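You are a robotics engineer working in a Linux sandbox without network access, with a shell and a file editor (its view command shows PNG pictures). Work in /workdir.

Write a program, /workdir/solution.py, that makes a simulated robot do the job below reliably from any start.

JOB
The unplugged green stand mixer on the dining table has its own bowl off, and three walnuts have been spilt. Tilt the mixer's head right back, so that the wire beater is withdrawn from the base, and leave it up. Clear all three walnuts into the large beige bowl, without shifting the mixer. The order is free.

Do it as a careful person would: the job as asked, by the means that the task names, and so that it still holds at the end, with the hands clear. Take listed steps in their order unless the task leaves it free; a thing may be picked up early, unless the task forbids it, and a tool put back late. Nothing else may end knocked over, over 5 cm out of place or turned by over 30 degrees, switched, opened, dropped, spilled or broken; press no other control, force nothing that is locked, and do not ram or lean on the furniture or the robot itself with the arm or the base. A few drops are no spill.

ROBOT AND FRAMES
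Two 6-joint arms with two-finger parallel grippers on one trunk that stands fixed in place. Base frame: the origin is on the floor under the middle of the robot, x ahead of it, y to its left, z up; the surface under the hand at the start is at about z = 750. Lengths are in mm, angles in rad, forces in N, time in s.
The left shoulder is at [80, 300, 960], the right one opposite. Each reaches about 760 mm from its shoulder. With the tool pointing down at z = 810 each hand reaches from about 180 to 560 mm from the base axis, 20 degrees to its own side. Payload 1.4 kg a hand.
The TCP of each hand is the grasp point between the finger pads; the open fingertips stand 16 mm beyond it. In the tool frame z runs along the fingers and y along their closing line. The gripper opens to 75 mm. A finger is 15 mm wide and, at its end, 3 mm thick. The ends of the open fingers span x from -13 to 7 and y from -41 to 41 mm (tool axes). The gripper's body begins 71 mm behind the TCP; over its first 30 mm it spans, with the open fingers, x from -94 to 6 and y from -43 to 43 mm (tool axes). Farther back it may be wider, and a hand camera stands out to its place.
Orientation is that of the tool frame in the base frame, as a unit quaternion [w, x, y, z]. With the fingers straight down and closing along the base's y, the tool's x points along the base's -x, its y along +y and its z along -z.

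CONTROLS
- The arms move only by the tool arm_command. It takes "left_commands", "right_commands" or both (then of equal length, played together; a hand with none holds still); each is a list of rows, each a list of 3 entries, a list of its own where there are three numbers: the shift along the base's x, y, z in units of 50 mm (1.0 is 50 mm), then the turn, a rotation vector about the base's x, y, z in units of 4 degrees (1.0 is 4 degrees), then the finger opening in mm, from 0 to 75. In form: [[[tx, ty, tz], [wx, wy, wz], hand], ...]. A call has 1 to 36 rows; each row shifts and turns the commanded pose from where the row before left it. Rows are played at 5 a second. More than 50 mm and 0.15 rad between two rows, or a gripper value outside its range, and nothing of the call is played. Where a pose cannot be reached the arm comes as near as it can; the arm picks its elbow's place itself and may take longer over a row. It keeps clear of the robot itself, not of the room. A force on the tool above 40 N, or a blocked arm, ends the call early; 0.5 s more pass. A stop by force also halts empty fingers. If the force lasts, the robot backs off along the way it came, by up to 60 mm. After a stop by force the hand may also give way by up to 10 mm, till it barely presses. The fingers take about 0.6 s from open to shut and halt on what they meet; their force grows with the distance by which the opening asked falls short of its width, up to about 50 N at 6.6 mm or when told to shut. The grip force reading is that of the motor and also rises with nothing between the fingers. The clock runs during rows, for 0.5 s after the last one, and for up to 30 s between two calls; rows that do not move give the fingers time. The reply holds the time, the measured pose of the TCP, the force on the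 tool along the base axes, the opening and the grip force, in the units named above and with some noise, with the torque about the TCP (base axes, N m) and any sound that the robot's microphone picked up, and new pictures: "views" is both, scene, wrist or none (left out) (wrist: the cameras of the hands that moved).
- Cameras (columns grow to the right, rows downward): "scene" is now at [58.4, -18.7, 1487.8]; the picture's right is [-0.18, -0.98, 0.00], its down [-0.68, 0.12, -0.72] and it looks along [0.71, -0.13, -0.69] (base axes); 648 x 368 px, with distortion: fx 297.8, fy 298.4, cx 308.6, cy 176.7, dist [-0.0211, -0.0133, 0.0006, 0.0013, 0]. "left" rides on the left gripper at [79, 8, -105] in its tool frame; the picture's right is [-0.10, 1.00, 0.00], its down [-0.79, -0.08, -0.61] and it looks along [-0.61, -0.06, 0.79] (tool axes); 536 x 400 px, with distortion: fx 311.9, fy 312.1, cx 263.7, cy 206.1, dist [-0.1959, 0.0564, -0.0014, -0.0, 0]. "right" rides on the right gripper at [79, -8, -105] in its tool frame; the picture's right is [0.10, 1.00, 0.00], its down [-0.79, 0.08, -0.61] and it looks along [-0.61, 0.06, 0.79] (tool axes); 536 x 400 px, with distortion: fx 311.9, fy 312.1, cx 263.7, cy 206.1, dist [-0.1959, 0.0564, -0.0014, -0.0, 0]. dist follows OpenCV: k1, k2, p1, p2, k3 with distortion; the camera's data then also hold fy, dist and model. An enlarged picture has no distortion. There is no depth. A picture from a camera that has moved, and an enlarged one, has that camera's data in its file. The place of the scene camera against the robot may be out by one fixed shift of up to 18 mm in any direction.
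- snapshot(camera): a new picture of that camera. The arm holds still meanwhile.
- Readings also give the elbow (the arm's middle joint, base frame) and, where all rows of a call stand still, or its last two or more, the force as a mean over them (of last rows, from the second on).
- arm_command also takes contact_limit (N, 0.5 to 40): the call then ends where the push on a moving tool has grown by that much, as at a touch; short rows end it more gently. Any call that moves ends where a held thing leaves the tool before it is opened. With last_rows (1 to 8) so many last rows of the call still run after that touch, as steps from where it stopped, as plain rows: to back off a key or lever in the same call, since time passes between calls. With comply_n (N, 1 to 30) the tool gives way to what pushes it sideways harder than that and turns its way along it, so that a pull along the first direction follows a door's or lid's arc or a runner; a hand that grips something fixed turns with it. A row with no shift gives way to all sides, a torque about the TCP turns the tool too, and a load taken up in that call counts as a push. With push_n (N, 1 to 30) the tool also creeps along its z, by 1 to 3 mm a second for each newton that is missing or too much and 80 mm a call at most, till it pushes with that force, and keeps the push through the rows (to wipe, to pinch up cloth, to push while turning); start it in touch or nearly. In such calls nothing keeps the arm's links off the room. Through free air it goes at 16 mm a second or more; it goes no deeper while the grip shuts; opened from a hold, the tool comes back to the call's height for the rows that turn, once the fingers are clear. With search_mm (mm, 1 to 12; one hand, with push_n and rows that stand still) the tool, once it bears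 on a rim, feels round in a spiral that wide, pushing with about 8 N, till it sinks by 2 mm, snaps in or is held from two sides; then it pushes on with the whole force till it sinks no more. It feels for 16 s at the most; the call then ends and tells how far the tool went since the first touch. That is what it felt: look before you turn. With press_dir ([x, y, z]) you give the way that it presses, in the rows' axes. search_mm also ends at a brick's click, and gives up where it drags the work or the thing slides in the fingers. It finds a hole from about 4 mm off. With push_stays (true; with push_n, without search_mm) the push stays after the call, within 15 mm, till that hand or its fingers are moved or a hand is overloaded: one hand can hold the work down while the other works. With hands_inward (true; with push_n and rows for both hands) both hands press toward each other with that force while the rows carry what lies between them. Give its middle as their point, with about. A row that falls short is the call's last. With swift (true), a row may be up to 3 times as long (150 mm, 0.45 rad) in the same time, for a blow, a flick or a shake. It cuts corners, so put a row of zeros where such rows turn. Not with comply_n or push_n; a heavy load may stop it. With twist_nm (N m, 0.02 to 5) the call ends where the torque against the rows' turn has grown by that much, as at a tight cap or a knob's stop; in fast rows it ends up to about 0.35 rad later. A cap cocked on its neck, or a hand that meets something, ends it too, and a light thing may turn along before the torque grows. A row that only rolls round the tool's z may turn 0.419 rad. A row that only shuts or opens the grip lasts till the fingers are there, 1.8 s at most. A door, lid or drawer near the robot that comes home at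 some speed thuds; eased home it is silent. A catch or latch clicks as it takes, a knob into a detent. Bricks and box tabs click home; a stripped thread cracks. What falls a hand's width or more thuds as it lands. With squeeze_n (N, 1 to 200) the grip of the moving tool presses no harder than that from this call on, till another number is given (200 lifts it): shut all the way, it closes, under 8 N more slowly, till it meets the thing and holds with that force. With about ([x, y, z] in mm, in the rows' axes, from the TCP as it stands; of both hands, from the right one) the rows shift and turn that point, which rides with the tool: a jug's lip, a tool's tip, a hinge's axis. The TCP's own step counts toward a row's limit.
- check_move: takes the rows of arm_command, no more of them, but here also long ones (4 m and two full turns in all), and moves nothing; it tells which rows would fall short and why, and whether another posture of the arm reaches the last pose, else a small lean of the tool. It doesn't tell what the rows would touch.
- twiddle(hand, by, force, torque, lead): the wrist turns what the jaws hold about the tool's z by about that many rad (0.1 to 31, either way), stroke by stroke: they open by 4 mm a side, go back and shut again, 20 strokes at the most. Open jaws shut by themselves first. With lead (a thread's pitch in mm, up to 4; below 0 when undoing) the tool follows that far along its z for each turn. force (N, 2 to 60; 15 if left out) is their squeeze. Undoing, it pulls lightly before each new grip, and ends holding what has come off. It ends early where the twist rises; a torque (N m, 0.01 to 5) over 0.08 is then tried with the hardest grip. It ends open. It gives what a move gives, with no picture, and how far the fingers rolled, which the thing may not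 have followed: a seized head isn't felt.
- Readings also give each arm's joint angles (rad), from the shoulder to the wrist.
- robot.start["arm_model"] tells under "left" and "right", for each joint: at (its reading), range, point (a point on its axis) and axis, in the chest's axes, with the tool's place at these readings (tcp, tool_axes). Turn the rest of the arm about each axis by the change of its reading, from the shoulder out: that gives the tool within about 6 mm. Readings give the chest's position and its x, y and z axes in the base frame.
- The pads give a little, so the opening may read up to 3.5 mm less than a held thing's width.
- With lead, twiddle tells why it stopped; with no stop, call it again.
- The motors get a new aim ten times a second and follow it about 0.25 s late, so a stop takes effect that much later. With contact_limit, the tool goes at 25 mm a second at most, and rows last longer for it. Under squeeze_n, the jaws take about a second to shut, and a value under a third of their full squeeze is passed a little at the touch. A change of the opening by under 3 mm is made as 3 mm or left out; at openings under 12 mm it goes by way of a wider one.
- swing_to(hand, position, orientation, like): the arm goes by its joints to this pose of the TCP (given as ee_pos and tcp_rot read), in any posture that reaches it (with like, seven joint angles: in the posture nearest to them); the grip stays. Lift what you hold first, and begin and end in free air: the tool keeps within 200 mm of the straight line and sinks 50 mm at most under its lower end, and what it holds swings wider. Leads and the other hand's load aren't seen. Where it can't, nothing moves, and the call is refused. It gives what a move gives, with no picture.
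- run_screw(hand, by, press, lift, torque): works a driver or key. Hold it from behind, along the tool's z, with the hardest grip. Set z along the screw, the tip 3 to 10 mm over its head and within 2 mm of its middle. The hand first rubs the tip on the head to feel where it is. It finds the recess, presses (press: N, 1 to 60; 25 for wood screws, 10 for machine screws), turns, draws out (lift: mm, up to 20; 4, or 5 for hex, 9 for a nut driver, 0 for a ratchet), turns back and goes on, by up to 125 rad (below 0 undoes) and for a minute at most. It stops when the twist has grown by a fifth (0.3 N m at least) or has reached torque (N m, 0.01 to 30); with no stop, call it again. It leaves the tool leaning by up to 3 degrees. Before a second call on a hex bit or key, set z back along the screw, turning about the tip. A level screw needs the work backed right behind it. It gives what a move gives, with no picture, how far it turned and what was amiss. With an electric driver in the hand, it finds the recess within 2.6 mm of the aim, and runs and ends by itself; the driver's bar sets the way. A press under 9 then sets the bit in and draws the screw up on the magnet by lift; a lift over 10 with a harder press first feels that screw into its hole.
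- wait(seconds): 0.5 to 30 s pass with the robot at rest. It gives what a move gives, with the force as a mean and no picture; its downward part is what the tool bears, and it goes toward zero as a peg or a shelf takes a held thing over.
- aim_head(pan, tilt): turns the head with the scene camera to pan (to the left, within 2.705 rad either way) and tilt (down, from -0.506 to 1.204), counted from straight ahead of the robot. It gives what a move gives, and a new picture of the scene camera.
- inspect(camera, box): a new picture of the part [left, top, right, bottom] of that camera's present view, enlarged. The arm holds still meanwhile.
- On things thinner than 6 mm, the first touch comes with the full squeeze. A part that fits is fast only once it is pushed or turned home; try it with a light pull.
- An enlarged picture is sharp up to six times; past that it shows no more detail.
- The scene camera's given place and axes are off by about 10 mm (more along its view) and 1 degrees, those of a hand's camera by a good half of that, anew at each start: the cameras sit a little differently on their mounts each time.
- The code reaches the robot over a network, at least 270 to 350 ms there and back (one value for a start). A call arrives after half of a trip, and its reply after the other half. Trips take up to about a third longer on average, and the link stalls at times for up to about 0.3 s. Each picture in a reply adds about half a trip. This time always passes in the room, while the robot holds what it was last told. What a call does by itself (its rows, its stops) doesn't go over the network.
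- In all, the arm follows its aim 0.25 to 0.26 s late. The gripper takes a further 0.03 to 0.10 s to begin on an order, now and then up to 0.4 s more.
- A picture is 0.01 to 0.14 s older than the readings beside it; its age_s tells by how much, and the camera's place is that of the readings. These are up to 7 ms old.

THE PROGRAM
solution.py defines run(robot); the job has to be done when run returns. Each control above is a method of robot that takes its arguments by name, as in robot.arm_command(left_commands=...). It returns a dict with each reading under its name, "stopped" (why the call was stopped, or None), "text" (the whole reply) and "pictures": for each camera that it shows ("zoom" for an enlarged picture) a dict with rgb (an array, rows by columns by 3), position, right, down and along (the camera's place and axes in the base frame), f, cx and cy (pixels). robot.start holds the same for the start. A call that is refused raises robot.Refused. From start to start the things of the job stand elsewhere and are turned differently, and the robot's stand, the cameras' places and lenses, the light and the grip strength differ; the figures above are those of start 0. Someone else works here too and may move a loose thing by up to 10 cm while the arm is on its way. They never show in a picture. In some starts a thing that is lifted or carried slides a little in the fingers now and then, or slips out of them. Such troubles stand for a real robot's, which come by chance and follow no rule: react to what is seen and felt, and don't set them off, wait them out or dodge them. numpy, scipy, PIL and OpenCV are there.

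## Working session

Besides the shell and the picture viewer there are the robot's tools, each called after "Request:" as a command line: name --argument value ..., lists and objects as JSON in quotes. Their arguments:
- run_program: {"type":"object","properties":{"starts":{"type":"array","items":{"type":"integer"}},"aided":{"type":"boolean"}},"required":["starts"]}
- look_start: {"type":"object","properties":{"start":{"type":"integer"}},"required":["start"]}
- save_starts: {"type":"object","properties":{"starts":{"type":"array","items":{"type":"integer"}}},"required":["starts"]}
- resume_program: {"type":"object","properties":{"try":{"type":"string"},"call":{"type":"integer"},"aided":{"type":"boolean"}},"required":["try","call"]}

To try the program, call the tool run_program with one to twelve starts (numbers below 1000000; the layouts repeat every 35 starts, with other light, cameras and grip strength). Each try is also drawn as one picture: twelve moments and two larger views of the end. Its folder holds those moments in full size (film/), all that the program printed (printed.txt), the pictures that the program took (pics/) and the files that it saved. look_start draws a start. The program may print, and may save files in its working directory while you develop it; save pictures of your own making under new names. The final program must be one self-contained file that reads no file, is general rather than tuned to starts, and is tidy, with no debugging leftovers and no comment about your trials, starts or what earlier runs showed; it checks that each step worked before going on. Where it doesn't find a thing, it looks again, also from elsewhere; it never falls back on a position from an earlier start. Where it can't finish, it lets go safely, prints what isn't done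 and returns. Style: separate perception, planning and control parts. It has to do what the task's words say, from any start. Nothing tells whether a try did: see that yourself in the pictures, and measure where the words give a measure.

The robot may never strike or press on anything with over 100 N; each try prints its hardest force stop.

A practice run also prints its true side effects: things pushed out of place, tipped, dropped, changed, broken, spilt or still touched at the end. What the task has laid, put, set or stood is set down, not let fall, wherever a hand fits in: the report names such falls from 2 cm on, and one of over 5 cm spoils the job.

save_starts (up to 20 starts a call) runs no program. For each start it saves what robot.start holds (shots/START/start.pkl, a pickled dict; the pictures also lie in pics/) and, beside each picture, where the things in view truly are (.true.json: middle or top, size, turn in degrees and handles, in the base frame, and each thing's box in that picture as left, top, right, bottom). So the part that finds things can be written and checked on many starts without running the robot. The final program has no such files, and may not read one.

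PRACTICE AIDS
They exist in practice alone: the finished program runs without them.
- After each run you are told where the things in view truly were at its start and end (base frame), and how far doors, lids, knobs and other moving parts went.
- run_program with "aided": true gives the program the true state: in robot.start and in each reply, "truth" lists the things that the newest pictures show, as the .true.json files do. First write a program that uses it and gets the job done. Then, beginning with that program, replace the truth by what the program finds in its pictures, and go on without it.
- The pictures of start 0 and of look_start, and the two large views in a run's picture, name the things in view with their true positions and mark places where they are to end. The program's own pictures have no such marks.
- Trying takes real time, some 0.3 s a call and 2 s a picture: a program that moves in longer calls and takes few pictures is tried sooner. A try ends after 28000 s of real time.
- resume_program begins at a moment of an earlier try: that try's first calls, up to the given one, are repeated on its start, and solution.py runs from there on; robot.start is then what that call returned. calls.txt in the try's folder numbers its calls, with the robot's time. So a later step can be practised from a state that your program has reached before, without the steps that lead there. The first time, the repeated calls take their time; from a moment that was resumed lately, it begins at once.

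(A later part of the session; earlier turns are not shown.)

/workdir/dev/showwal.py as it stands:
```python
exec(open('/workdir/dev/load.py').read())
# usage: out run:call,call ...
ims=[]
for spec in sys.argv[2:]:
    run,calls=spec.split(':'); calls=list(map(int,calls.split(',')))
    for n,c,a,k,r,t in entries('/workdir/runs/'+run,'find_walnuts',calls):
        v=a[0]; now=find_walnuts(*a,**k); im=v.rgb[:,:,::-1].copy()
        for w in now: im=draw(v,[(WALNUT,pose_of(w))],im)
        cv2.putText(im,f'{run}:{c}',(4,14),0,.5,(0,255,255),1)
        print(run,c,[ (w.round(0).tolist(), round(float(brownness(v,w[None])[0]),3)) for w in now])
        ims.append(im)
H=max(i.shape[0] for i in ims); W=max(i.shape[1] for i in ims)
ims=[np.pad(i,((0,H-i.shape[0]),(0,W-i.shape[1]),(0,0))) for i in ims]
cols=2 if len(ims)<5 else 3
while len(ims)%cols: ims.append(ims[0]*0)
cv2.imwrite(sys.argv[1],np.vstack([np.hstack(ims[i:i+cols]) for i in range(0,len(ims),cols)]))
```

Request:
run_program --starts '[209,205,3,8,11,12,29,28,45,47,49,64]' --aided true

```text
start 209: the program ran to its end; ended at 458 s after 188 calls; force stops 0; side effects: none; picture: runs/019_start209/film.png
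truly, at the start (base frame, mm): stand mixer head middle [731.0, -150.0, 1036.0], turned to -0.0 degrees (shut 0.0, open 50.0); walnut middle [590.0, -220.0, 800.0], turned 0.0 degrees; batter bowl middle [563.0, 157.0, 796.0], turned -66.0 degrees; walnut middle [590.0, -80.0, 800.0], turned 0.0 degrees; walnut middle [610.0, -150.0, 806.0], turned 0.0 degrees; stand mixer beater middle [650.0, -150.0, 881.0], turned to 0.0 degrees (shut 0.0, open 180.0); stand mixer middle [720.0, -150.0, 862.0], turned -90.0 degrees
truly, at the end (base frame, mm): stand mixer head middle [816.0, -150.0, 1112.0], turned to 49.9 degrees (shut 0.0, open 50.0); walnut middle [528.0, 173.0, 771.0], turned 28.0 degrees; batter bowl middle [563.0, 157.0, 796.0], turned -66.0 degrees; walnut middle [543.0, 138.0, 773.0], turned 13.0 degrees; walnut middle [553.0, 196.0, 773.0], turned 13.0 degrees
truly, parts that move: stand mixer head turns from 0 (shut) to 50 (open) degrees: -0 at the start, -0 to 50 on the way, 49.9 at the end; stand mixer beater turns from 0 (shut) to 180 (open) degrees: 0 at the start, 0 to 0.1 on the way, 0.1 at the end; stand mixer speed dial turns from 0 (shut) to 120 (open) degrees: 0 at the start, 0 to 0 on the way, 0 at the end
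[0] FAULT short 2 0.27
[113] DROP at [579.4 -86.  815.2]
[115] Setback: injected slip.
[188] Done: the head is right back and the walnuts are in the bowl.
[188] time 455.0 cpu 96

start 205: the program ran to its end; ended at 463 s after 203 calls; force stops 0; side effects: none; picture: runs/019_start205/film.png
truly, at the start (base frame, mm): stand mixer head middle [731.0, -150.0, 1036.0], turned to -0.0 degrees (shut 0.0, open 50.0); walnut middle [590.0, -220.0, 800.0], turned 0.0 degrees; batter bowl middle [583.0, 183.0, 796.0], turned -93.0 degrees; walnut middle [590.0, -80.0, 800.0], turned 0.0 degrees; walnut middle [610.0, -150.0, 806.0], turned 0.0 degrees; stand mixer beater middle [650.0, -150.0, 881.0], turned to 0.0 degrees (shut 0.0, open 180.0); stand mixer middle [720.0, -150.0, 862.0], turned -90.0 degrees
truly, at the end (base frame, mm): stand mixer head middle [816.0, -150.0, 1112.0], turned to 49.9 degrees (shut 0.0, open 50.0); walnut middle [553.0, 196.0, 771.0], turned 9.0 degrees; batter bowl middle [583.0, 183.0, 796.0], turned -92.0 degrees; walnut middle [584.0, 160.0, 773.0], turned 69.0 degrees; walnut middle [599.0, 215.0, 771.0], turned -23.0 degrees
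truly, parts that move: stand mixer head turns from 0 (shut) to 50 (open) degrees: -0 at the start, -0 to 50 on the way, 49.9 at the end; stand mixer beater turns from 0 (shut) to 180 (open) degrees: 0 at the start, 0 to 0.1 on the way, 0.1 at the end; stand mixer speed dial turns from 0 (shut) to 120 (open) degrees: 0 at the start, 0 to 0 on the way, 0 at the end
[0] FAULT short 2 0.79
[99] DROP at [ 564.7 -223.5  843.7]
[101] Setback: injected slip.
[203] Done: the head is right back and the walnuts are in the bowl.
[203] time 460.1 cpu 94

start 3: the program ran to its end; ended at 359 s after 152 calls; force stops 0; side effects: none; picture: runs/019_start3/film.png
truly, at the start (base frame, mm): stand mixer head middle [681.0, -100.0, 1036.0], turned to -0.0 degrees (shut 0.0, open 50.0); walnut middle [540.0, -170.0, 800.0], turned 0.0 degrees; batter bowl middle [566.0, 226.0, 796.0], turned 162.0 degrees; walnut middle [540.0, -30.0, 800.0], turned 0.0 degrees; walnut middle [560.0, -100.0, 806.0], turned 0.0 degrees; stand mixer beater middle [600.0, -100.0, 881.0], turned to 0.0 degrees (shut 0.0, open 180.0); stand mixer middle [670.0, -100.0, 862.0], turned -90.0 degrees; stand mixer speed dial middle [755.0, -173.0, 1038.0], turned to 0.0 degrees (shut 0.0, open 120.0)
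truly, at the end (base frame, mm): stand mixer head middle [766.0, -100.0, 1112.0], turned to 49.9 degrees (shut 0.0, open 50.0); walnut middle [535.0, 234.0, 771.0], turned 21.0 degrees; batter bowl middle [566.0, 226.0, 796.0], turned 162.0 degrees; walnut middle [560.0, 192.0, 771.0], turned 82.0 degrees; walnut middle [582.0, 254.0, 771.0], turned -25.0 degrees; stand mixer beater middle [596.0, -100.0, 1074.0], turned to 0.1 degrees (shut 0.0, open 180.0)
truly, parts that move: stand mixer head turns from 0 (shut) to 50 (open) degrees: -0 at the start, -0 to 50 on the way, 49.9 at the end; stand mixer beater turns from 0 (shut) to 180 (open) degrees: 0 at the start, 0 to 0.1 on the way, 0.1 at the end; stand mixer speed dial turns from 0 (shut) to 120 (open) degrees: 0 at the start, 0 to 0 on the way, 0 at the end
[0] FAULT short 2 0.78
[120] DROP at [ 506.7 -151.7  843.8]
[122] Setback: injected slip.
[152] Done: the head is right back and the walnuts are in the bowl.
[152] time 356.5 cpu 83

start 8: the program ran to its end; ended at 324 s after 131 calls; force stops 0; side effects: none; picture: runs/019_start8/film.png
truly, at the start (base frame, mm): stand mixer head middle [681.0, 0.0, 1036.0], turned to -0.0 degrees (shut 0.0, open 50.0); walnut middle [540.0, -70.0, 800.0], turned 0.0 degrees; batter bowl middle [493.0, 273.0, 796.0], turned -100.0 degrees; walnut middle [540.0, 70.0, 800.0], turned 0.0 degrees; walnut middle [560.0, 0.0, 806.0], turned 0.0 degrees; stand mixer beater middle [600.0, 0.0, 881.0], turned to 0.0 degrees (shut 0.0, open 180.0); stand mixer middle [670.0, 0.0, 862.0], turned -90.0 degrees
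truly, at the end (base frame, mm): stand mixer head middle [766.0, 0.0, 1112.0], turned to 49.9 degrees (shut 0.0, open 50.0); walnut middle [471.0, 283.0, 771.0], turned 21.0 degrees; batter bowl middle [495.0, 273.0, 796.0], turned -102.0 degrees; walnut middle [506.0, 278.0, 771.0], turned -14.0 degrees; walnut middle [490.0, 236.0, 771.0], turned 110.0 degrees
truly, parts that move: stand mixer head turns from 0 (shut) to 50 (open) degrees: -0 at the start, -0 to 50 on the way, 49.9 at the end; stand mixer beater turns from 0 (shut) to 180 (open) degrees: 0 at the start, 0 to 0 on the way, 0 at the end; stand mixer speed dial turns from 0 (shut) to 120 (open) degrees: 0 at the start, 0 to 0 on the way, 0 at the end
[0] FAULT bowl 1 0.11
[83] BOWL believed off by [-3.2 68.4  0. ]
[131] Done: the head is right back and the walnuts are in the bowl.
[131] time 321.0 cpu 80

start 11: the program ran to its end; ended at 389 s after 163 calls; force stops 0; side effects: none; picture: runs/019_start11/film.png
truly, at the start (base frame, mm): stand mixer head middle [729.0, 22.0, 1036.0], turned to -0.0 degrees (shut 0.0, open 50.0); walnut middle [679.0, -127.0, 800.0], turned 45.0 degrees; batter bowl middle [387.0, 64.0, 796.0], turned -142.0 degrees; walnut middle [580.0, -28.0, 800.0], turned 45.0 degrees; walnut middle [643.0, -64.0, 806.0], turned 45.0 degrees; stand mixer beater middle [672.0, -35.0, 881.0], turned to 0.0 degrees (shut 0.0, open 180.0); stand mixer plug middle [792.0, 255.0, 771.0], turned 45.0 degrees; stand mixer middle [721.0, 14.0, 862.0], turned -45.0 degrees
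truly, at the end (base frame, mm): stand mixer head middle [788.0, 81.0, 1111.0], turned to 49.3 degrees (shut 0.0, open 50.0); walnut middle [365.0, 38.0, 771.0], turned 66.0 degrees; batter bowl middle [387.0, 64.0, 796.0], turned -142.0 degrees; walnut middle [385.0, 84.0, 772.0], turned -174.0 degrees; walnut middle [418.0, 45.0, 771.0], turned 135.0 degrees; iron teapot lid middle [128.0, 694.0, 962.0], turned -45.0 degrees; iron teapot middle [117.0, 705.0, 953.0], turned 135.0 degrees; black box lid middle [114.0, 764.0, 870.0], turned -45.0 degrees; black wooden box middle [114.0, 764.0, 806.0], turned -45.0 degrees
truly, parts that move: stand mixer head turns from 0 (shut) to 50 (open) degrees: -0 at the start, -0 to 50 on the way, 49.3 at the end; stand mixer beater turns from 0 (shut) to 180 (open) degrees: 0 at the start, 0 to 0.1 on the way, 0.1 at the end; stand mixer speed dial turns from 0 (shut) to 120 (open) degrees: 0 at the start, 0 to 0 on the way, 0 at the end
[0] FAULT bar 1 0.3
[29] Setback: injected stop at 16 deg.
[163] Done: the head is right back and the walnuts are in the bowl.
[163] time 386.3 cpu 79

start 12: the program ran to its end; ended at 429 s after 172 calls; force stops 0; side effects: none; picture: runs/019_start12/film.png
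truly, at the start (base frame, mm): stand mixer head middle [693.0, -13.0, 1036.0], turned to -0.0 degrees (shut 0.0, open 50.0); walnut middle [643.0, -163.0, 800.0], turned 45.0 degrees; batter bowl middle [407.0, 134.0, 796.0], turned 5.0 degrees; walnut middle [544.0, -64.0, 800.0], turned 45.0 degrees; walnut middle [608.0, -99.0, 806.0], turned 45.0 degrees; stand mixer beater middle [636.0, -71.0, 881.0], turned to 0.0 degrees (shut 0.0, open 180.0); stand mixer plug middle [757.0, 219.0, 771.0], turned 45.0 degrees; stand mixer middle [686.0, -21.0, 862.0], turned -45.0 degrees
truly, at the end (base frame, mm): stand mixer head middle [754.0, 47.0, 1112.0], turned to 49.9 degrees (shut 0.0, open 50.0); walnut middle [388.0, 118.0, 771.0], turned 64.0 degrees; batter bowl middle [407.0, 134.0, 796.0], turned 5.0 degrees; walnut middle [433.0, 152.0, 772.0], turned -76.0 degrees; walnut middle [446.0, 120.0, 773.0], turned 167.0 degrees; iron teapot middle [81.0, 670.0, 953.0], turned 135.0 degrees; black box lid middle [78.0, 729.0, 870.0], turned -45.0 degrees; black wooden box middle [78.0, 729.0, 806.0], turned -45.0 degrees
truly, parts that move: stand mixer head turns from 0 (shut) to 50 (open) degrees: -0 at the start, -0 to 50 on the way, 49.9 at the end; stand mixer beater turns from 0 (shut) to 180 (open) degrees: 0 at the start, 0 to 0.1 on the way, 0.1 at the end; stand mixer speed dial turns from 0 (shut) to 120 (open) degrees: 0 at the start, 0 to 0 on the way, 0 at the end
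[0] FAULT walnut 2 0.56
[114] WALNUTS believed at (array([401.4, 117. , 773.8]), array([ 639.2, -113.4,  805. ]))
[116] Setback: the hand's camera does not find the walnut where it was.
[134] Setback: the hand's camera does not find the bowl.
[172] Done: the head is right back and the walnuts are in the bowl.
[172] time 428.9 cpu 101

start 29: the program ran to its end; ended at 258 s after 112 calls; force stops 0; side effects: none; picture: runs/019_start29/film.png
truly, at the start (base frame, mm): stand mixer head middle [623.0, -128.0, 1036.0], turned to -0.0 degrees (shut 0.0, open 50.0); walnut middle [474.0, -78.0, 800.0], turned -45.0 degrees; batter bowl middle [697.0, 178.0, 796.0], turned 29.0 degrees; walnut middle [573.0, 21.0, 800.0], turned -45.0 degrees; walnut middle [537.0, -42.0, 806.0], turned -45.0 degrees; stand mixer speed dial middle [624.0, -232.0, 1038.0], turned to 0.0 degrees (shut 0.0, open 120.0); stand mixer beater middle [566.0, -71.0, 881.0], turned to 0.0 degrees (shut 0.0, open 180.0); stand mixer middle [615.0, -120.0, 862.0], turned -135.0 degrees; stand mixer cord middle [799.0, -273.0, 761.0]
truly, at the end (base frame, mm): stand mixer head middle [683.0, -188.0, 1112.0], turned to 49.9 degrees (shut 0.0, open 50.0); walnut middle [682.0, 187.0, 771.0], turned -14.0 degrees; batter bowl middle [697.0, 178.0, 796.0], turned 29.0 degrees; walnut middle [680.0, 141.0, 773.0], turned 12.0 degrees; walnut middle [537.0, -42.0, 806.0], turned -45.0 degrees; stand mixer speed dial middle [667.0, -275.0, 1056.0], turned to 0.0 degrees (shut 0.0, open 120.0); stand mixer middle [615.0, -120.0, 862.0], turned -135.0 degrees
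truly, parts that move: stand mixer head turns from 0 (shut) to 50 (open) degrees: -0 at the start, -0 to 50 on the way, 49.9 at the end; stand mixer speed dial turns from 0 (shut) to 120 (open) degrees: 0 at the start, 0 to 0 on the way, 0 at the end; stand mixer beater turns from 0 (shut) to 180 (open) degrees: 0 at the start, 0 to 0 on the way, 0 at the end
[0] FAULT walnut 1 0.86
[85] WALNUTS believed at (array([676.1, 183.8, 771.7]), array([528.7, -20.3, 799.5]), array([495.9, -26.4, 799.5]))
[87] Setback: the hand's camera does not find the walnut where it was.
[112] Done: the head is right back and the walnuts are in the bowl.
[112] time 255.3 cpu 54

start 28: the program ran to its end; ended at 337 s after 144 calls; force stops 0; side effects: none; picture: runs/019_start28/film.png
truly, at the start (base frame, mm): stand mixer head middle [731.0, -50.0, 1036.0], turned to -0.0 degrees (shut 0.0, open 50.0); walnut middle [590.0, -120.0, 800.0], turned 0.0 degrees; batter bowl middle [513.0, 271.0, 796.0], turned 140.0 degrees; walnut middle [590.0, 20.0, 800.0], turned 0.0 degrees; walnut middle [610.0, -50.0, 806.0], turned 0.0 degrees; stand mixer beater middle [650.0, -50.0, 881.0], turned to 0.0 degrees (shut 0.0, open 180.0); stand mixer middle [720.0, -50.0, 862.0], turned -90.0 degrees
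truly, at the end (base frame, mm): stand mixer head middle [816.0, -50.0, 1112.0], turned to 49.9 degrees (shut 0.0, open 50.0); walnut middle [489.0, 273.0, 771.0], turned 6.0 degrees; batter bowl middle [513.0, 271.0, 796.0], turned 140.0 degrees; walnut middle [522.0, 278.0, 773.0], turned 1.0 degrees; walnut middle [516.0, 232.0, 771.0], turned 132.0 degrees
truly, parts that move: stand mixer head turns from 0 (shut) to 50 (open) degrees: -0 at the start, -0 to 50 on the way, 49.9 at the end; stand mixer beater turns from 0 (shut) to 180 (open) degrees: 0 at the start, 0 to 0 on the way, 0 at the end; stand mixer speed dial turns from 0 (shut) to 120 (open) degrees: 0 at the start, 0 to 0 on the way, 0 at the end
[0] FAULT walnut 0 0.8
[58] WALNUTS believed at (array([ 623.6, -109. ,  799.5]), array([557. ,  19.2, 799.5]), array([ 610.3, -104. ,  799.5]))
[60] Setback: the hand's camera does not find the walnut where it was.
[144] Done: the head is right back and the walnuts are in the bowl.
[144] time 334.5 cpu 81

start 45: the program ran to its end; ended at 380 s after 154 calls; force stops 0; side effects: none; picture: runs/019_start45/film.png
truly, at the start (base frame, mm): stand mixer head middle [681.0, 0.0, 1036.0], turned to -0.0 degrees (shut 0.0, open 50.0); walnut middle [540.0, -70.0, 800.0], turned 0.0 degrees; batter bowl middle [460.0, 294.0, 796.0], turned 45.0 degrees; walnut middle [540.0, 70.0, 800.0], turned 0.0 degrees; walnut middle [560.0, 0.0, 806.0], turned 0.0 degrees; stand mixer beater middle [600.0, 0.0, 881.0], turned to 0.0 degrees (shut 0.0, open 180.0); stand mixer middle [670.0, 0.0, 862.0], turned -90.0 degrees
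truly, at the end (base frame, mm): stand mixer head middle [766.0, 0.0, 1112.0], turned to 49.9 degrees (shut 0.0, open 50.0); walnut middle [438.0, 300.0, 771.0], turned 17.0 degrees; batter bowl middle [460.0, 294.0, 796.0], turned 45.0 degrees; walnut middle [472.0, 302.0, 771.0], turned 15.0 degrees; walnut middle [458.0, 268.0, 773.0], turned 125.0 degrees
truly, parts that move: stand mixer head turns from 0 (shut) to 50 (open) degrees: -0 at the start, -0 to 50 on the way, 49.9 at the end; stand mixer beater turns from 0 (shut) to 180 (open) degrees: 0 at the start, 0 to 0.1 on the way, 0.1 at the end; stand mixer speed dial turns from 0 (shut) to 120 (open) degrees: 0 at the start, 0 to 0 on the way, 0 at the end
[0] FAULT bar 1 0.25
[24] Setback: injected stop at 14 deg.
[154] Done: the head is right back and the walnuts are in the bowl.
[154] time 377.4 cpu 92

start 47: the program ran to its end; ended at 381 s after 159 calls; force stops 0; side effects: none; picture: runs/019_start47/film.png
truly, at the start (base frame, mm): stand mixer head middle [693.0, -13.0, 1036.0], turned to -0.0 degrees (shut 0.0, open 50.0); walnut middle [643.0, -163.0, 800.0], turned 45.0 degrees; batter bowl middle [407.0, 134.0, 796.0], turned 5.0 degrees; walnut middle [544.0, -64.0, 800.0], turned 45.0 degrees; walnut middle [608.0, -99.0, 806.0], turned 45.0 degrees; stand mixer beater middle [636.0, -71.0, 881.0], turned to 0.0 degrees (shut 0.0, open 180.0); stand mixer plug middle [757.0, 219.0, 771.0], turned 45.0 degrees; stand mixer middle [686.0, -21.0, 862.0], turned -45.0 degrees
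truly, at the end (base frame, mm): stand mixer head middle [754.0, 47.0, 1112.0], turned to 49.9 degrees (shut 0.0, open 50.0); walnut middle [390.0, 110.0, 771.0], turned 77.0 degrees; batter bowl middle [407.0, 134.0, 796.0], turned 5.0 degrees; walnut middle [381.0, 161.0, 771.0], turned 41.0 degrees; walnut middle [439.0, 120.0, 771.0], turned 128.0 degrees; black box lid middle [78.0, 729.0, 870.0], turned -45.0 degrees; black wooden box middle [78.0, 729.0, 806.0], turned -45.0 degrees
truly, parts that move: stand mixer head turns from 0 (shut) to 50 (open) degrees: -0 at the start, -0 to 50 on the way, 49.9 at the end; stand mixer beater turns from 0 (shut) to 180 (open) degrees: 0 at the start, 0 to 0.1 on the way, 0.1 at the end; stand mixer speed dial turns from 0 (shut) to 120 (open) degrees: 0 at the start, 0 to 0 on the way, 0 at the end
[0] FAULT bar 1 0.65
[37] Setback: injected stop at 34 deg.
[159] Done: the head is right back and the walnuts are in the bowl.
[159] time 378.2 cpu 85

start 49: the program ran to its end; ended at 524 s after 219 calls; force stops 0; side effects: none; picture: runs/019_start49/film.png
truly, at the start (base frame, mm): stand mixer head middle [731.0, -150.0, 1036.0], turned to -0.0 degrees (shut 0.0, open 50.0); walnut middle [590.0, -220.0, 800.0], turned 0.0 degrees; batter bowl middle [482.0, 169.0, 796.0], turned -9.0 degrees; walnut middle [590.0, -80.0, 800.0], turned 0.0 degrees; walnut middle [610.0, -150.0, 806.0], turned 0.0 degrees; stand mixer beater middle [650.0, -150.0, 881.0], turned to 0.0 degrees (shut 0.0, open 180.0); stand mixer middle [720.0, -150.0, 862.0], turned -90.0 degrees
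truly, at the end (base frame, mm): stand mixer head middle [816.0, -150.0, 1112.0], turned to 49.9 degrees (shut 0.0, open 50.0); walnut middle [468.0, 159.0, 771.0], turned 8.0 degrees; batter bowl middle [482.0, 169.0, 796.0], turned -9.0 degrees; walnut middle [453.0, 200.0, 773.0], turned 2.0 degrees; walnut middle [590.0, -80.0, 800.0], turned 0.0 degrees
truly, parts that move: stand mixer head turns from 0 (shut) to 50 (open) degrees: -0 at the start, -0 to 50 on the way, 49.9 at the end; stand mixer beater turns from 0 (shut) to 180 (open) degrees: 0 at the start, 0 to 0.1 on the way, 0.1 at the end; stand mixer speed dial turns from 0 (shut) to 120 (open) degrees: 0 at the start, 0 to 0 on the way, 0 at the end
[0] FAULT short 0 0.7
[72] Setback: the hand's camera does not find the walnut where it was.
[79] Setback: the hand's camera does not find the walnut where it was.
[86] Setback: the hand's camera does not find the walnut where it was.
[106] DROP at [ 567.5 -221.4  832.2]
[108] Setback: injected slip.
[187] Setback: the hand's camera does not find the walnut where it was.
[219] Done: the head is right back and the walnuts are in the bowl.
[219] time 523.9 cpu 134

start 64: the program ran to its end; ended at 366 s after 156 calls; force stops 0; side effects: none; picture: runs/019_start64/film.png
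truly, at the start (base frame, mm): stand mixer head middle [623.0, -128.0, 1036.0], turned to -0.0 degrees (shut 0.0, open 50.0); walnut middle [474.0, -78.0, 800.0], turned -45.0 degrees; batter bowl middle [697.0, 178.0, 796.0], turned 29.0 degrees; walnut middle [573.0, 21.0, 800.0], turned -45.0 degrees; walnut middle [537.0, -42.0, 806.0], turned -45.0 degrees; stand mixer speed dial middle [624.0, -232.0, 1038.0], turned to 0.0 degrees (shut 0.0, open 120.0); stand mixer beater middle [566.0, -71.0, 881.0], turned to 0.0 degrees (shut 0.0, open 180.0); stand mixer middle [615.0, -120.0, 862.0], turned -135.0 degrees; stand mixer cord middle [799.0, -273.0, 761.0]
truly, at the end (base frame, mm): stand mixer head middle [683.0, -188.0, 1112.0], turned to 49.9 degrees (shut 0.0, open 50.0); walnut middle [681.0, 184.0, 771.0], turned -15.0 degrees; batter bowl middle [697.0, 178.0, 796.0], turned 29.0 degrees; walnut middle [696.0, 138.0, 772.0], turned 31.0 degrees; walnut middle [717.0, 209.0, 772.0], turned -178.0 degrees; stand mixer speed dial middle [667.0, -275.0, 1056.0], turned to 0.0 degrees (shut 0.0, open 120.0); stand mixer middle [615.0, -120.0, 862.0], turned -135.0 degrees
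truly, parts that move: stand mixer head turns from 0 (shut) to 50 (open) degrees: -0 at the start, -0 to 50 on the way, 49.9 at the end; stand mixer speed dial turns from 0 (shut) to 120 (open) degrees: 0 at the start, 0 to 0 on the way, 0 at the end; stand mixer beater turns from 0 (shut) to 180 (open) degrees: 0 at the start, 0 to 0.1 on the way, 0.1 at the end
[0] FAULT bar 1 0.49
[32] Setback: injected stop at 26 deg.
[156] Done: the head is right back and the walnuts are in the bowl.
[156] time 363.6 cpu 74
```

```bash
cd /workdir; for s in 29 49; do echo == $s; grep -v "from .* push" runs/019_start$s/log.txt | cut -c1-190 | grep -v "fit_mixer\|plan_drop\|align\|find_bowl " | tail -48; done; grep "find_bowl\*" runs/019_start12/log.txt
```

```text
== 29
FAULT walnut 1 0.86
mounts [(array([ 2.6,  0.9, -0.1]), 0.98), (array([1., 1., 1.]), 0.96)]
  [5] find_walnuts  (3)
  [6] find_walnuts [573.  16. 800.] e[ 0. -5. -0.] [473. -82. 800.] e[-1. -4. -0.] [537. -48. 805.] e[ 0. -6. -1.] (3)
  plan_lift left [-90.  -15.4   9.6  -0.4 -15.4] -0 5 merit -3.1
   [14] left open 0 width 10.9 force 25.5 tcp [ 488.9   -0.6 1045.6]
   [55] left open 26 width 25.7 force 0.2 tcp [ 597.1 -112.3 1260.5]
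  [60] find_walnuts  (3)
  [61] find_walnuts [466. -77. 800.] e[-8.  1. -0.] [566.  20. 800.] e[-7. -1. -0.] [530. -43. 805.] e[-7. -1. -1.] (3)
  plan_clearing left [466.2 -77.4 799.7] [-40.  37.  -0.] merit -1.2 (5s)
  [63] find_walnuts* [472. -83. 808.] e[-2. -5.  8.] (3)
  [65] find_walnuts* [472. -83. 807.] e[-2. -5.  7.] (3)
  [70] find_walnuts* [473. -84. 807.] e[-1. -6.  7.] (3)
   [73] left open 0 width 32.7 force 15.0 tcp [470.5 -82.5 810.1]
  [76] find_bowl* [699.6 182.    4.4] tw [-2.1 -1. ] sup 0.96 err [3. 4. 4.]
  [76] find_walnuts*  (3)
   [79] left open 44 width 43.9 force 0.1 tcp [681.1 187.2 789.7]
  [84] find_walnuts [676. 184. 772.] e[-6. -3.  1.] (3)
  [85] find_walnuts [566.  20. 800.] e[-7. -1. -0.] [530. -43. 805.] e[-7. -1. -1.] (3)
WALNUTS believed at (array([676.1, 183.8, 771.7]), array([528.7, -20.3, 799.5]), array([495.9, -26.4, 799.5]))
  plan_clearing left [495.9 -26.4 799.5] [-10.  41.   0.] merit -2.2 (4s)
  [87] find_walnuts* [533. -49. 814.] e[-4. -7.  8.] (3)
Setback: the hand's camera does not find the walnut where it was.
  [91] find_walnuts [676. 184. 772.] e[-6. -3.  1.] (3)
  [92] find_walnuts [566.  20. 800.] e[-7. -1. -0.] [530. -43. 805.] e[-7. -1. -1.] (3)
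  plan_clearing left [566.2  20.5 799.8] [-44.  35.  -0.] merit -1.3 (4s)
  [94] find_walnuts* [571.  16. 808.] e[-2. -5.  8.] (3)
  [96] find_walnuts* [571.  16. 806.] e[-2. -5.  6.] (3)
  [98] find_walnuts* [572.  16. 805.] e[-1. -5.  5.] (3)
   [100] left open 0 width 33.0 force 13.8 tcp [570.   17.4 810.6]
  [103] find_bowl* [698.8 181.1   5.8] tw [-2.  -0.8] sup 0.93 err [2. 3. 6.]
  [103] find_walnuts* [684. 188. 777.] e[2. 1. 6.] (3)
   [106] left open 44 width 43.9 force 0.1 tcp [683.2 141.7 795.2]
  [111] find_walnuts [671. 138. 776.] e[-9. -3.  3.] [676. 184. 771.] e[-6. -3.  0.] (3)
  [112] find_walnuts [530. -43. 805.] e[-7. -1. -1.] [640. 129. 810.] e[-40. -12.  37.] (3)
Done: the head is right back and the walnuts are in the bowl.
time 255.3 cpu 54
== 49
  [137] find_walnuts* [ 611. -150.  808.] e[1. 0. 2.] (3)
  [139] find_walnuts* [ 612. -147.  808.] e[2. 3. 2.] (3)
  [141] find_walnuts* [ 613. -146.  807.] e[3. 4. 1.] (3)
   [143] right open 0 width 33.0 force 14.7 tcp [ 609.4 -145.8  811.5]
  [146] find_bowl* [482.7 178.9   6.7] tw [-1.1 -1.7] sup 0.97 err [ 1. 10.  7.]
  [146] find_walnuts*  (3)
   [152] right open 44 width 43.9 force 0.1 tcp [452.2 207.1 795. ]
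  [157] find_walnuts [445. 195. 773.] e[-8. -5. -0.] [462. 155. 771.] e[-6. -4. -0.] (3)
  [158] find_walnuts [587. -82. 800.] e[-3. -2. -0.] (3)
  [160] find_bowl* [480.6 179.3  -2.5] tw [1.3 5.9] sup 1.00 err [-1. 10. -3.]
  [160] find_walnuts* [453. 208. 768.] e[ 0.  8. -5.] [471. 167. 763.] e[ 3.  8. -8.] (3)
  [162] find_walnuts [587. -82. 800.] e[-3. -2. -0.] [463. 156. 769.] e[-5. -3. -2.] (3)
  [163] find_walnuts  (3)
  [164] find_walnuts [587. -82. 800.] e[-3. -2. -0.] (3)
  [165] find_walnuts [446. 195. 771.] e[-7. -5. -2.] [463. 156. 769.] e[-5. -3. -2.] (3)
  [166] find_walnuts  (3)
  [167] find_walnuts  (3)
  [168] find_walnuts [447. 196. 770.] e[-6. -4. -3.] [463. 156. 769.] e[-5. -3. -2.] (3)
  [169] find_walnuts  (3)
  [170] find_walnuts  (3)
  [172] find_walnuts* [588. -78. 809.] e[-2.  2.  9.] (3)
  [175] find_walnuts*  (3)
  [178] find_walnuts* [592. -82. 807.] e[ 2. -2.  7.] (3)
  [181] find_walnuts*  (3)
  [184] find_walnuts* [453. 165. 755.] e[-15.   6. -16.] [415. 215. 800.] e[-38.  15.  27.] (3)
  plan_clearing left [415.3 215.3 800.4] [67. 15.  0.] merit -9.1 (7s)
  [187] find_walnuts* [442. 209. 763.] e[-11.   9. -10.] (3)
Setback: the hand's camera does not find the walnut where it was.
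  [191] find_walnuts [445. 195. 773.] e[-8. -5.  0.] [462. 155. 771.] e[-6. -4. -0.] (3)
  [192] find_walnuts [587. -82. 800.] e[-3. -2. -0.] (3)
  [194] find_bowl* [480. 180.  -3.] tw [1.2 5.7] sup 0.99 err [-2. 11. -3.]
  [194] find_walnuts* [453. 209. 768.] e[-0.  9. -5.] [471. 168. 762.] e[ 3.  9. -9.] (3)
  [196] find_walnuts [587. -82. 800.] e[-3. -2. -0.] [463. 156. 769.] e[-5. -3. -2.] (3)
  [197] find_walnuts  (3)
  [198] find_walnuts [587. -82. 800.] e[-3. -2. -0.] (3)
  [199] find_walnuts [447. 196. 769.] e[-6. -4. -4.] [463. 156. 769.] e[-5. -3. -2.] (3)
  [200] find_walnuts  (3)
  [201] find_walnuts  (3)
  [202] find_walnuts [447. 196. 770.] e[-6. -4. -3.] [463. 156. 769.] e[-5. -3. -2.] (3)
  [203] find_walnuts  (3)
  [204] find_walnuts  (3)
  [206] find_walnuts* [590. -79. 809.] e[-0.  1.  9.] (3)
  [209] find_walnuts*  (3)
  [212] find_walnuts* [592. -82. 806.] e[ 2. -2.  6.] (3)
  [215] find_walnuts*  (3)
  [218] find_walnuts* [452. 166. 757.] e[-16.   7. -14.] [416. 215. 799.] e[-37.  15.  26.] (3)
Done: the head is right back and the walnuts are in the bowl.
time 523.9 cpu 134
  [82] find_bowl* [412.2 125.6  -4.3] tw [-2.   3.8] sup 1.00 err [ 5. -8. -4.]
  [105] find_bowl* [413.4 123.8  -7. ] tw [-1.4  2.3] sup 1.00 err [  6. -10.  -7.]
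  [134] find_bowl* [407.1 127.1  -1.4] tw [-2.3 -0. ] sup 0.66 err [ 0. -7. -1.]
  [159] find_bowl* [412.  123.1  -7.3] tw [-1.4  3. ] sup 0.96 err [  5. -11.  -7.]
  [171] find_bowl* [404.7 135.3   0.2] tw [-2.7  0.8] sup 0.98 err [-2.  1.  0.]
```

```bash
cd /workdir; grep -v "from .* push" runs/019_start49/log.txt | cut -c1-190 | grep -v "fit_mixer\|plan_drop\|align\|find_bowl " | sed -n 1,24p; python3 dev/showwal.py /tmp/a.png 019_start49:72,79,86,218 019_start29:112,111; cat dev/showbowl.py; python3 dev/showbowl.py /tmp/b.png 019_start12:134,159
```

```text
FAULT short 0 0.7
mounts [(array([-7. ,  0.9,  6.7]), 1.0), (array([ 2.2, -2.6,  3.3]), 0.89)]
  [5] find_walnuts  (3)
  [6] find_walnuts [ 610. -215.  800.] e[20.  5. -0.] [608. -75. 800.] e[18.  5. -0.] [ 629. -144.  805.] e[19.  6. -1.] (3)
  plan_lift right [-90.   -8.7  11.5  -4.  -14.7] 0 5 merit -3.1
   [15] right open 0 width 10.9 force 25.6 tcp [ 549.3 -152.5 1042.7]
   [64] right open 26 width 25.8 force 0.1 tcp [ 705.8 -152.7 1255.8]
  [69] find_walnuts  (3)
  [70] find_walnuts [ 589. -222.  800.] e[-1. -2. -0.] [587. -82. 800.] e[-3. -2. -0.] [ 608. -151.  805.] e[-2. -1. -1.] (3)
  plan_clearing left [586.8 -81.8 799.6] [-36.  51.   0.] merit -2.3 (9s)
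  [72] find_walnuts* [599. -66. 773.] e[  9.  14. -27.] (3)
Setback: the hand's camera does not find the walnut where it was.
  [76] find_walnuts  (3)
  [77] find_walnuts [ 589. -222.  800.] e[-1. -2. -0.] [587. -82. 800.] e[-3. -2. -0.] [ 608. -151.  805.] e[-2. -1. -1.] (3)
  plan_clearing left [586.8 -81.8 799.6] [-14.  55.  -0.] merit -3.5 (8s)
  [79] find_walnuts* [600. -65. 776.] e[ 10.  15. -24.] (3)
Setback: the hand's camera does not find the walnut where it was.
  [83] find_walnuts  (3)
  [84] find_walnuts [ 589. -222.  800.] e[-1. -2. -0.] [587. -82. 800.] e[-3. -2. -0.] [ 608. -151.  805.] e[-2. -1. -1.] (3)
  plan_clearing left [586.7 -81.8 799.6] [-36.  51.   0.] merit -5.6 (9s)
  [86] find_walnuts* [600. -66. 774.] e[ 10.  14. -26.] (3)
Setback: the hand's camera does not find the walnut where it was.
  [90] find_walnuts  (3)
  [91] find_walnuts [ 589. -222.  800.] e[-1. -2. -0.] [587. -82. 800.] e[-3. -2. -0.] [ 608. -151.  805.] e[-2. -1. -1.] (3)
019_start49 72 [([599.0, -66.0, 773.0], 0.198)]
019_start49 79 [([600.0, -65.0, 776.0], 0.209)]
019_start49 86 [([600.0, -66.0, 774.0], 0.201)]
019_start49 218 [([452.0, 166.0, 757.0], 0.209), ([416.0, 215.0, 799.0], 0.169)]
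019_start29 111 [([671.0, 138.0, 776.0], 0.156), ([676.0, 184.0, 771.0], 0.147)]
019_start29 112 [([530.0, -43.0, 805.0], 0.135), ([640.0, 129.0, 810.0], 0.136)]
exec(open('/workdir/dev/load.py').read())
ims=[]
for spec in sys.argv[2:]:
    run,calls=spec.split(':'); calls=list(map(int,calls.split(',')))
    for n,c,a,k,r,t in entries('/workdir/runs/'+run,'find_bowl',calls):
        v=a[0]; p,tw,s=find_bowl(*a,**k); tr=[x['centre'] for x in t or [] if x['name']=='batter bowl']
        ims.append(draw(v,[(BOWL,twisted(tw,v.pivot)@pose_of(p))],label=f'{run}:{c} {s:.2f}'))
        print(run,c,p,tw/DEG,round(s,2),tr,'eye',v.eye)
cols=3
while len(ims)%cols: ims.append(ims[0]*0)
cv2.imwrite(sys.argv[1],np.vstack([np.hstack(ims[i:i+cols]) for i in range(0,len(ims),cols)]))
019_start12 134 [407.1 127.1  -1.4] [-2.3 -0.   0. ] 0.66 [[407.0, 134.0, 796.0]] eye [397.2 -36.2 971.1]
019_start12 159 [412.  123.1  -7.3] [-1.4  3.   0. ] 0.96 [[407.0, 134.0, 796.0]] eye [418.9 -27.4 992.6]
```

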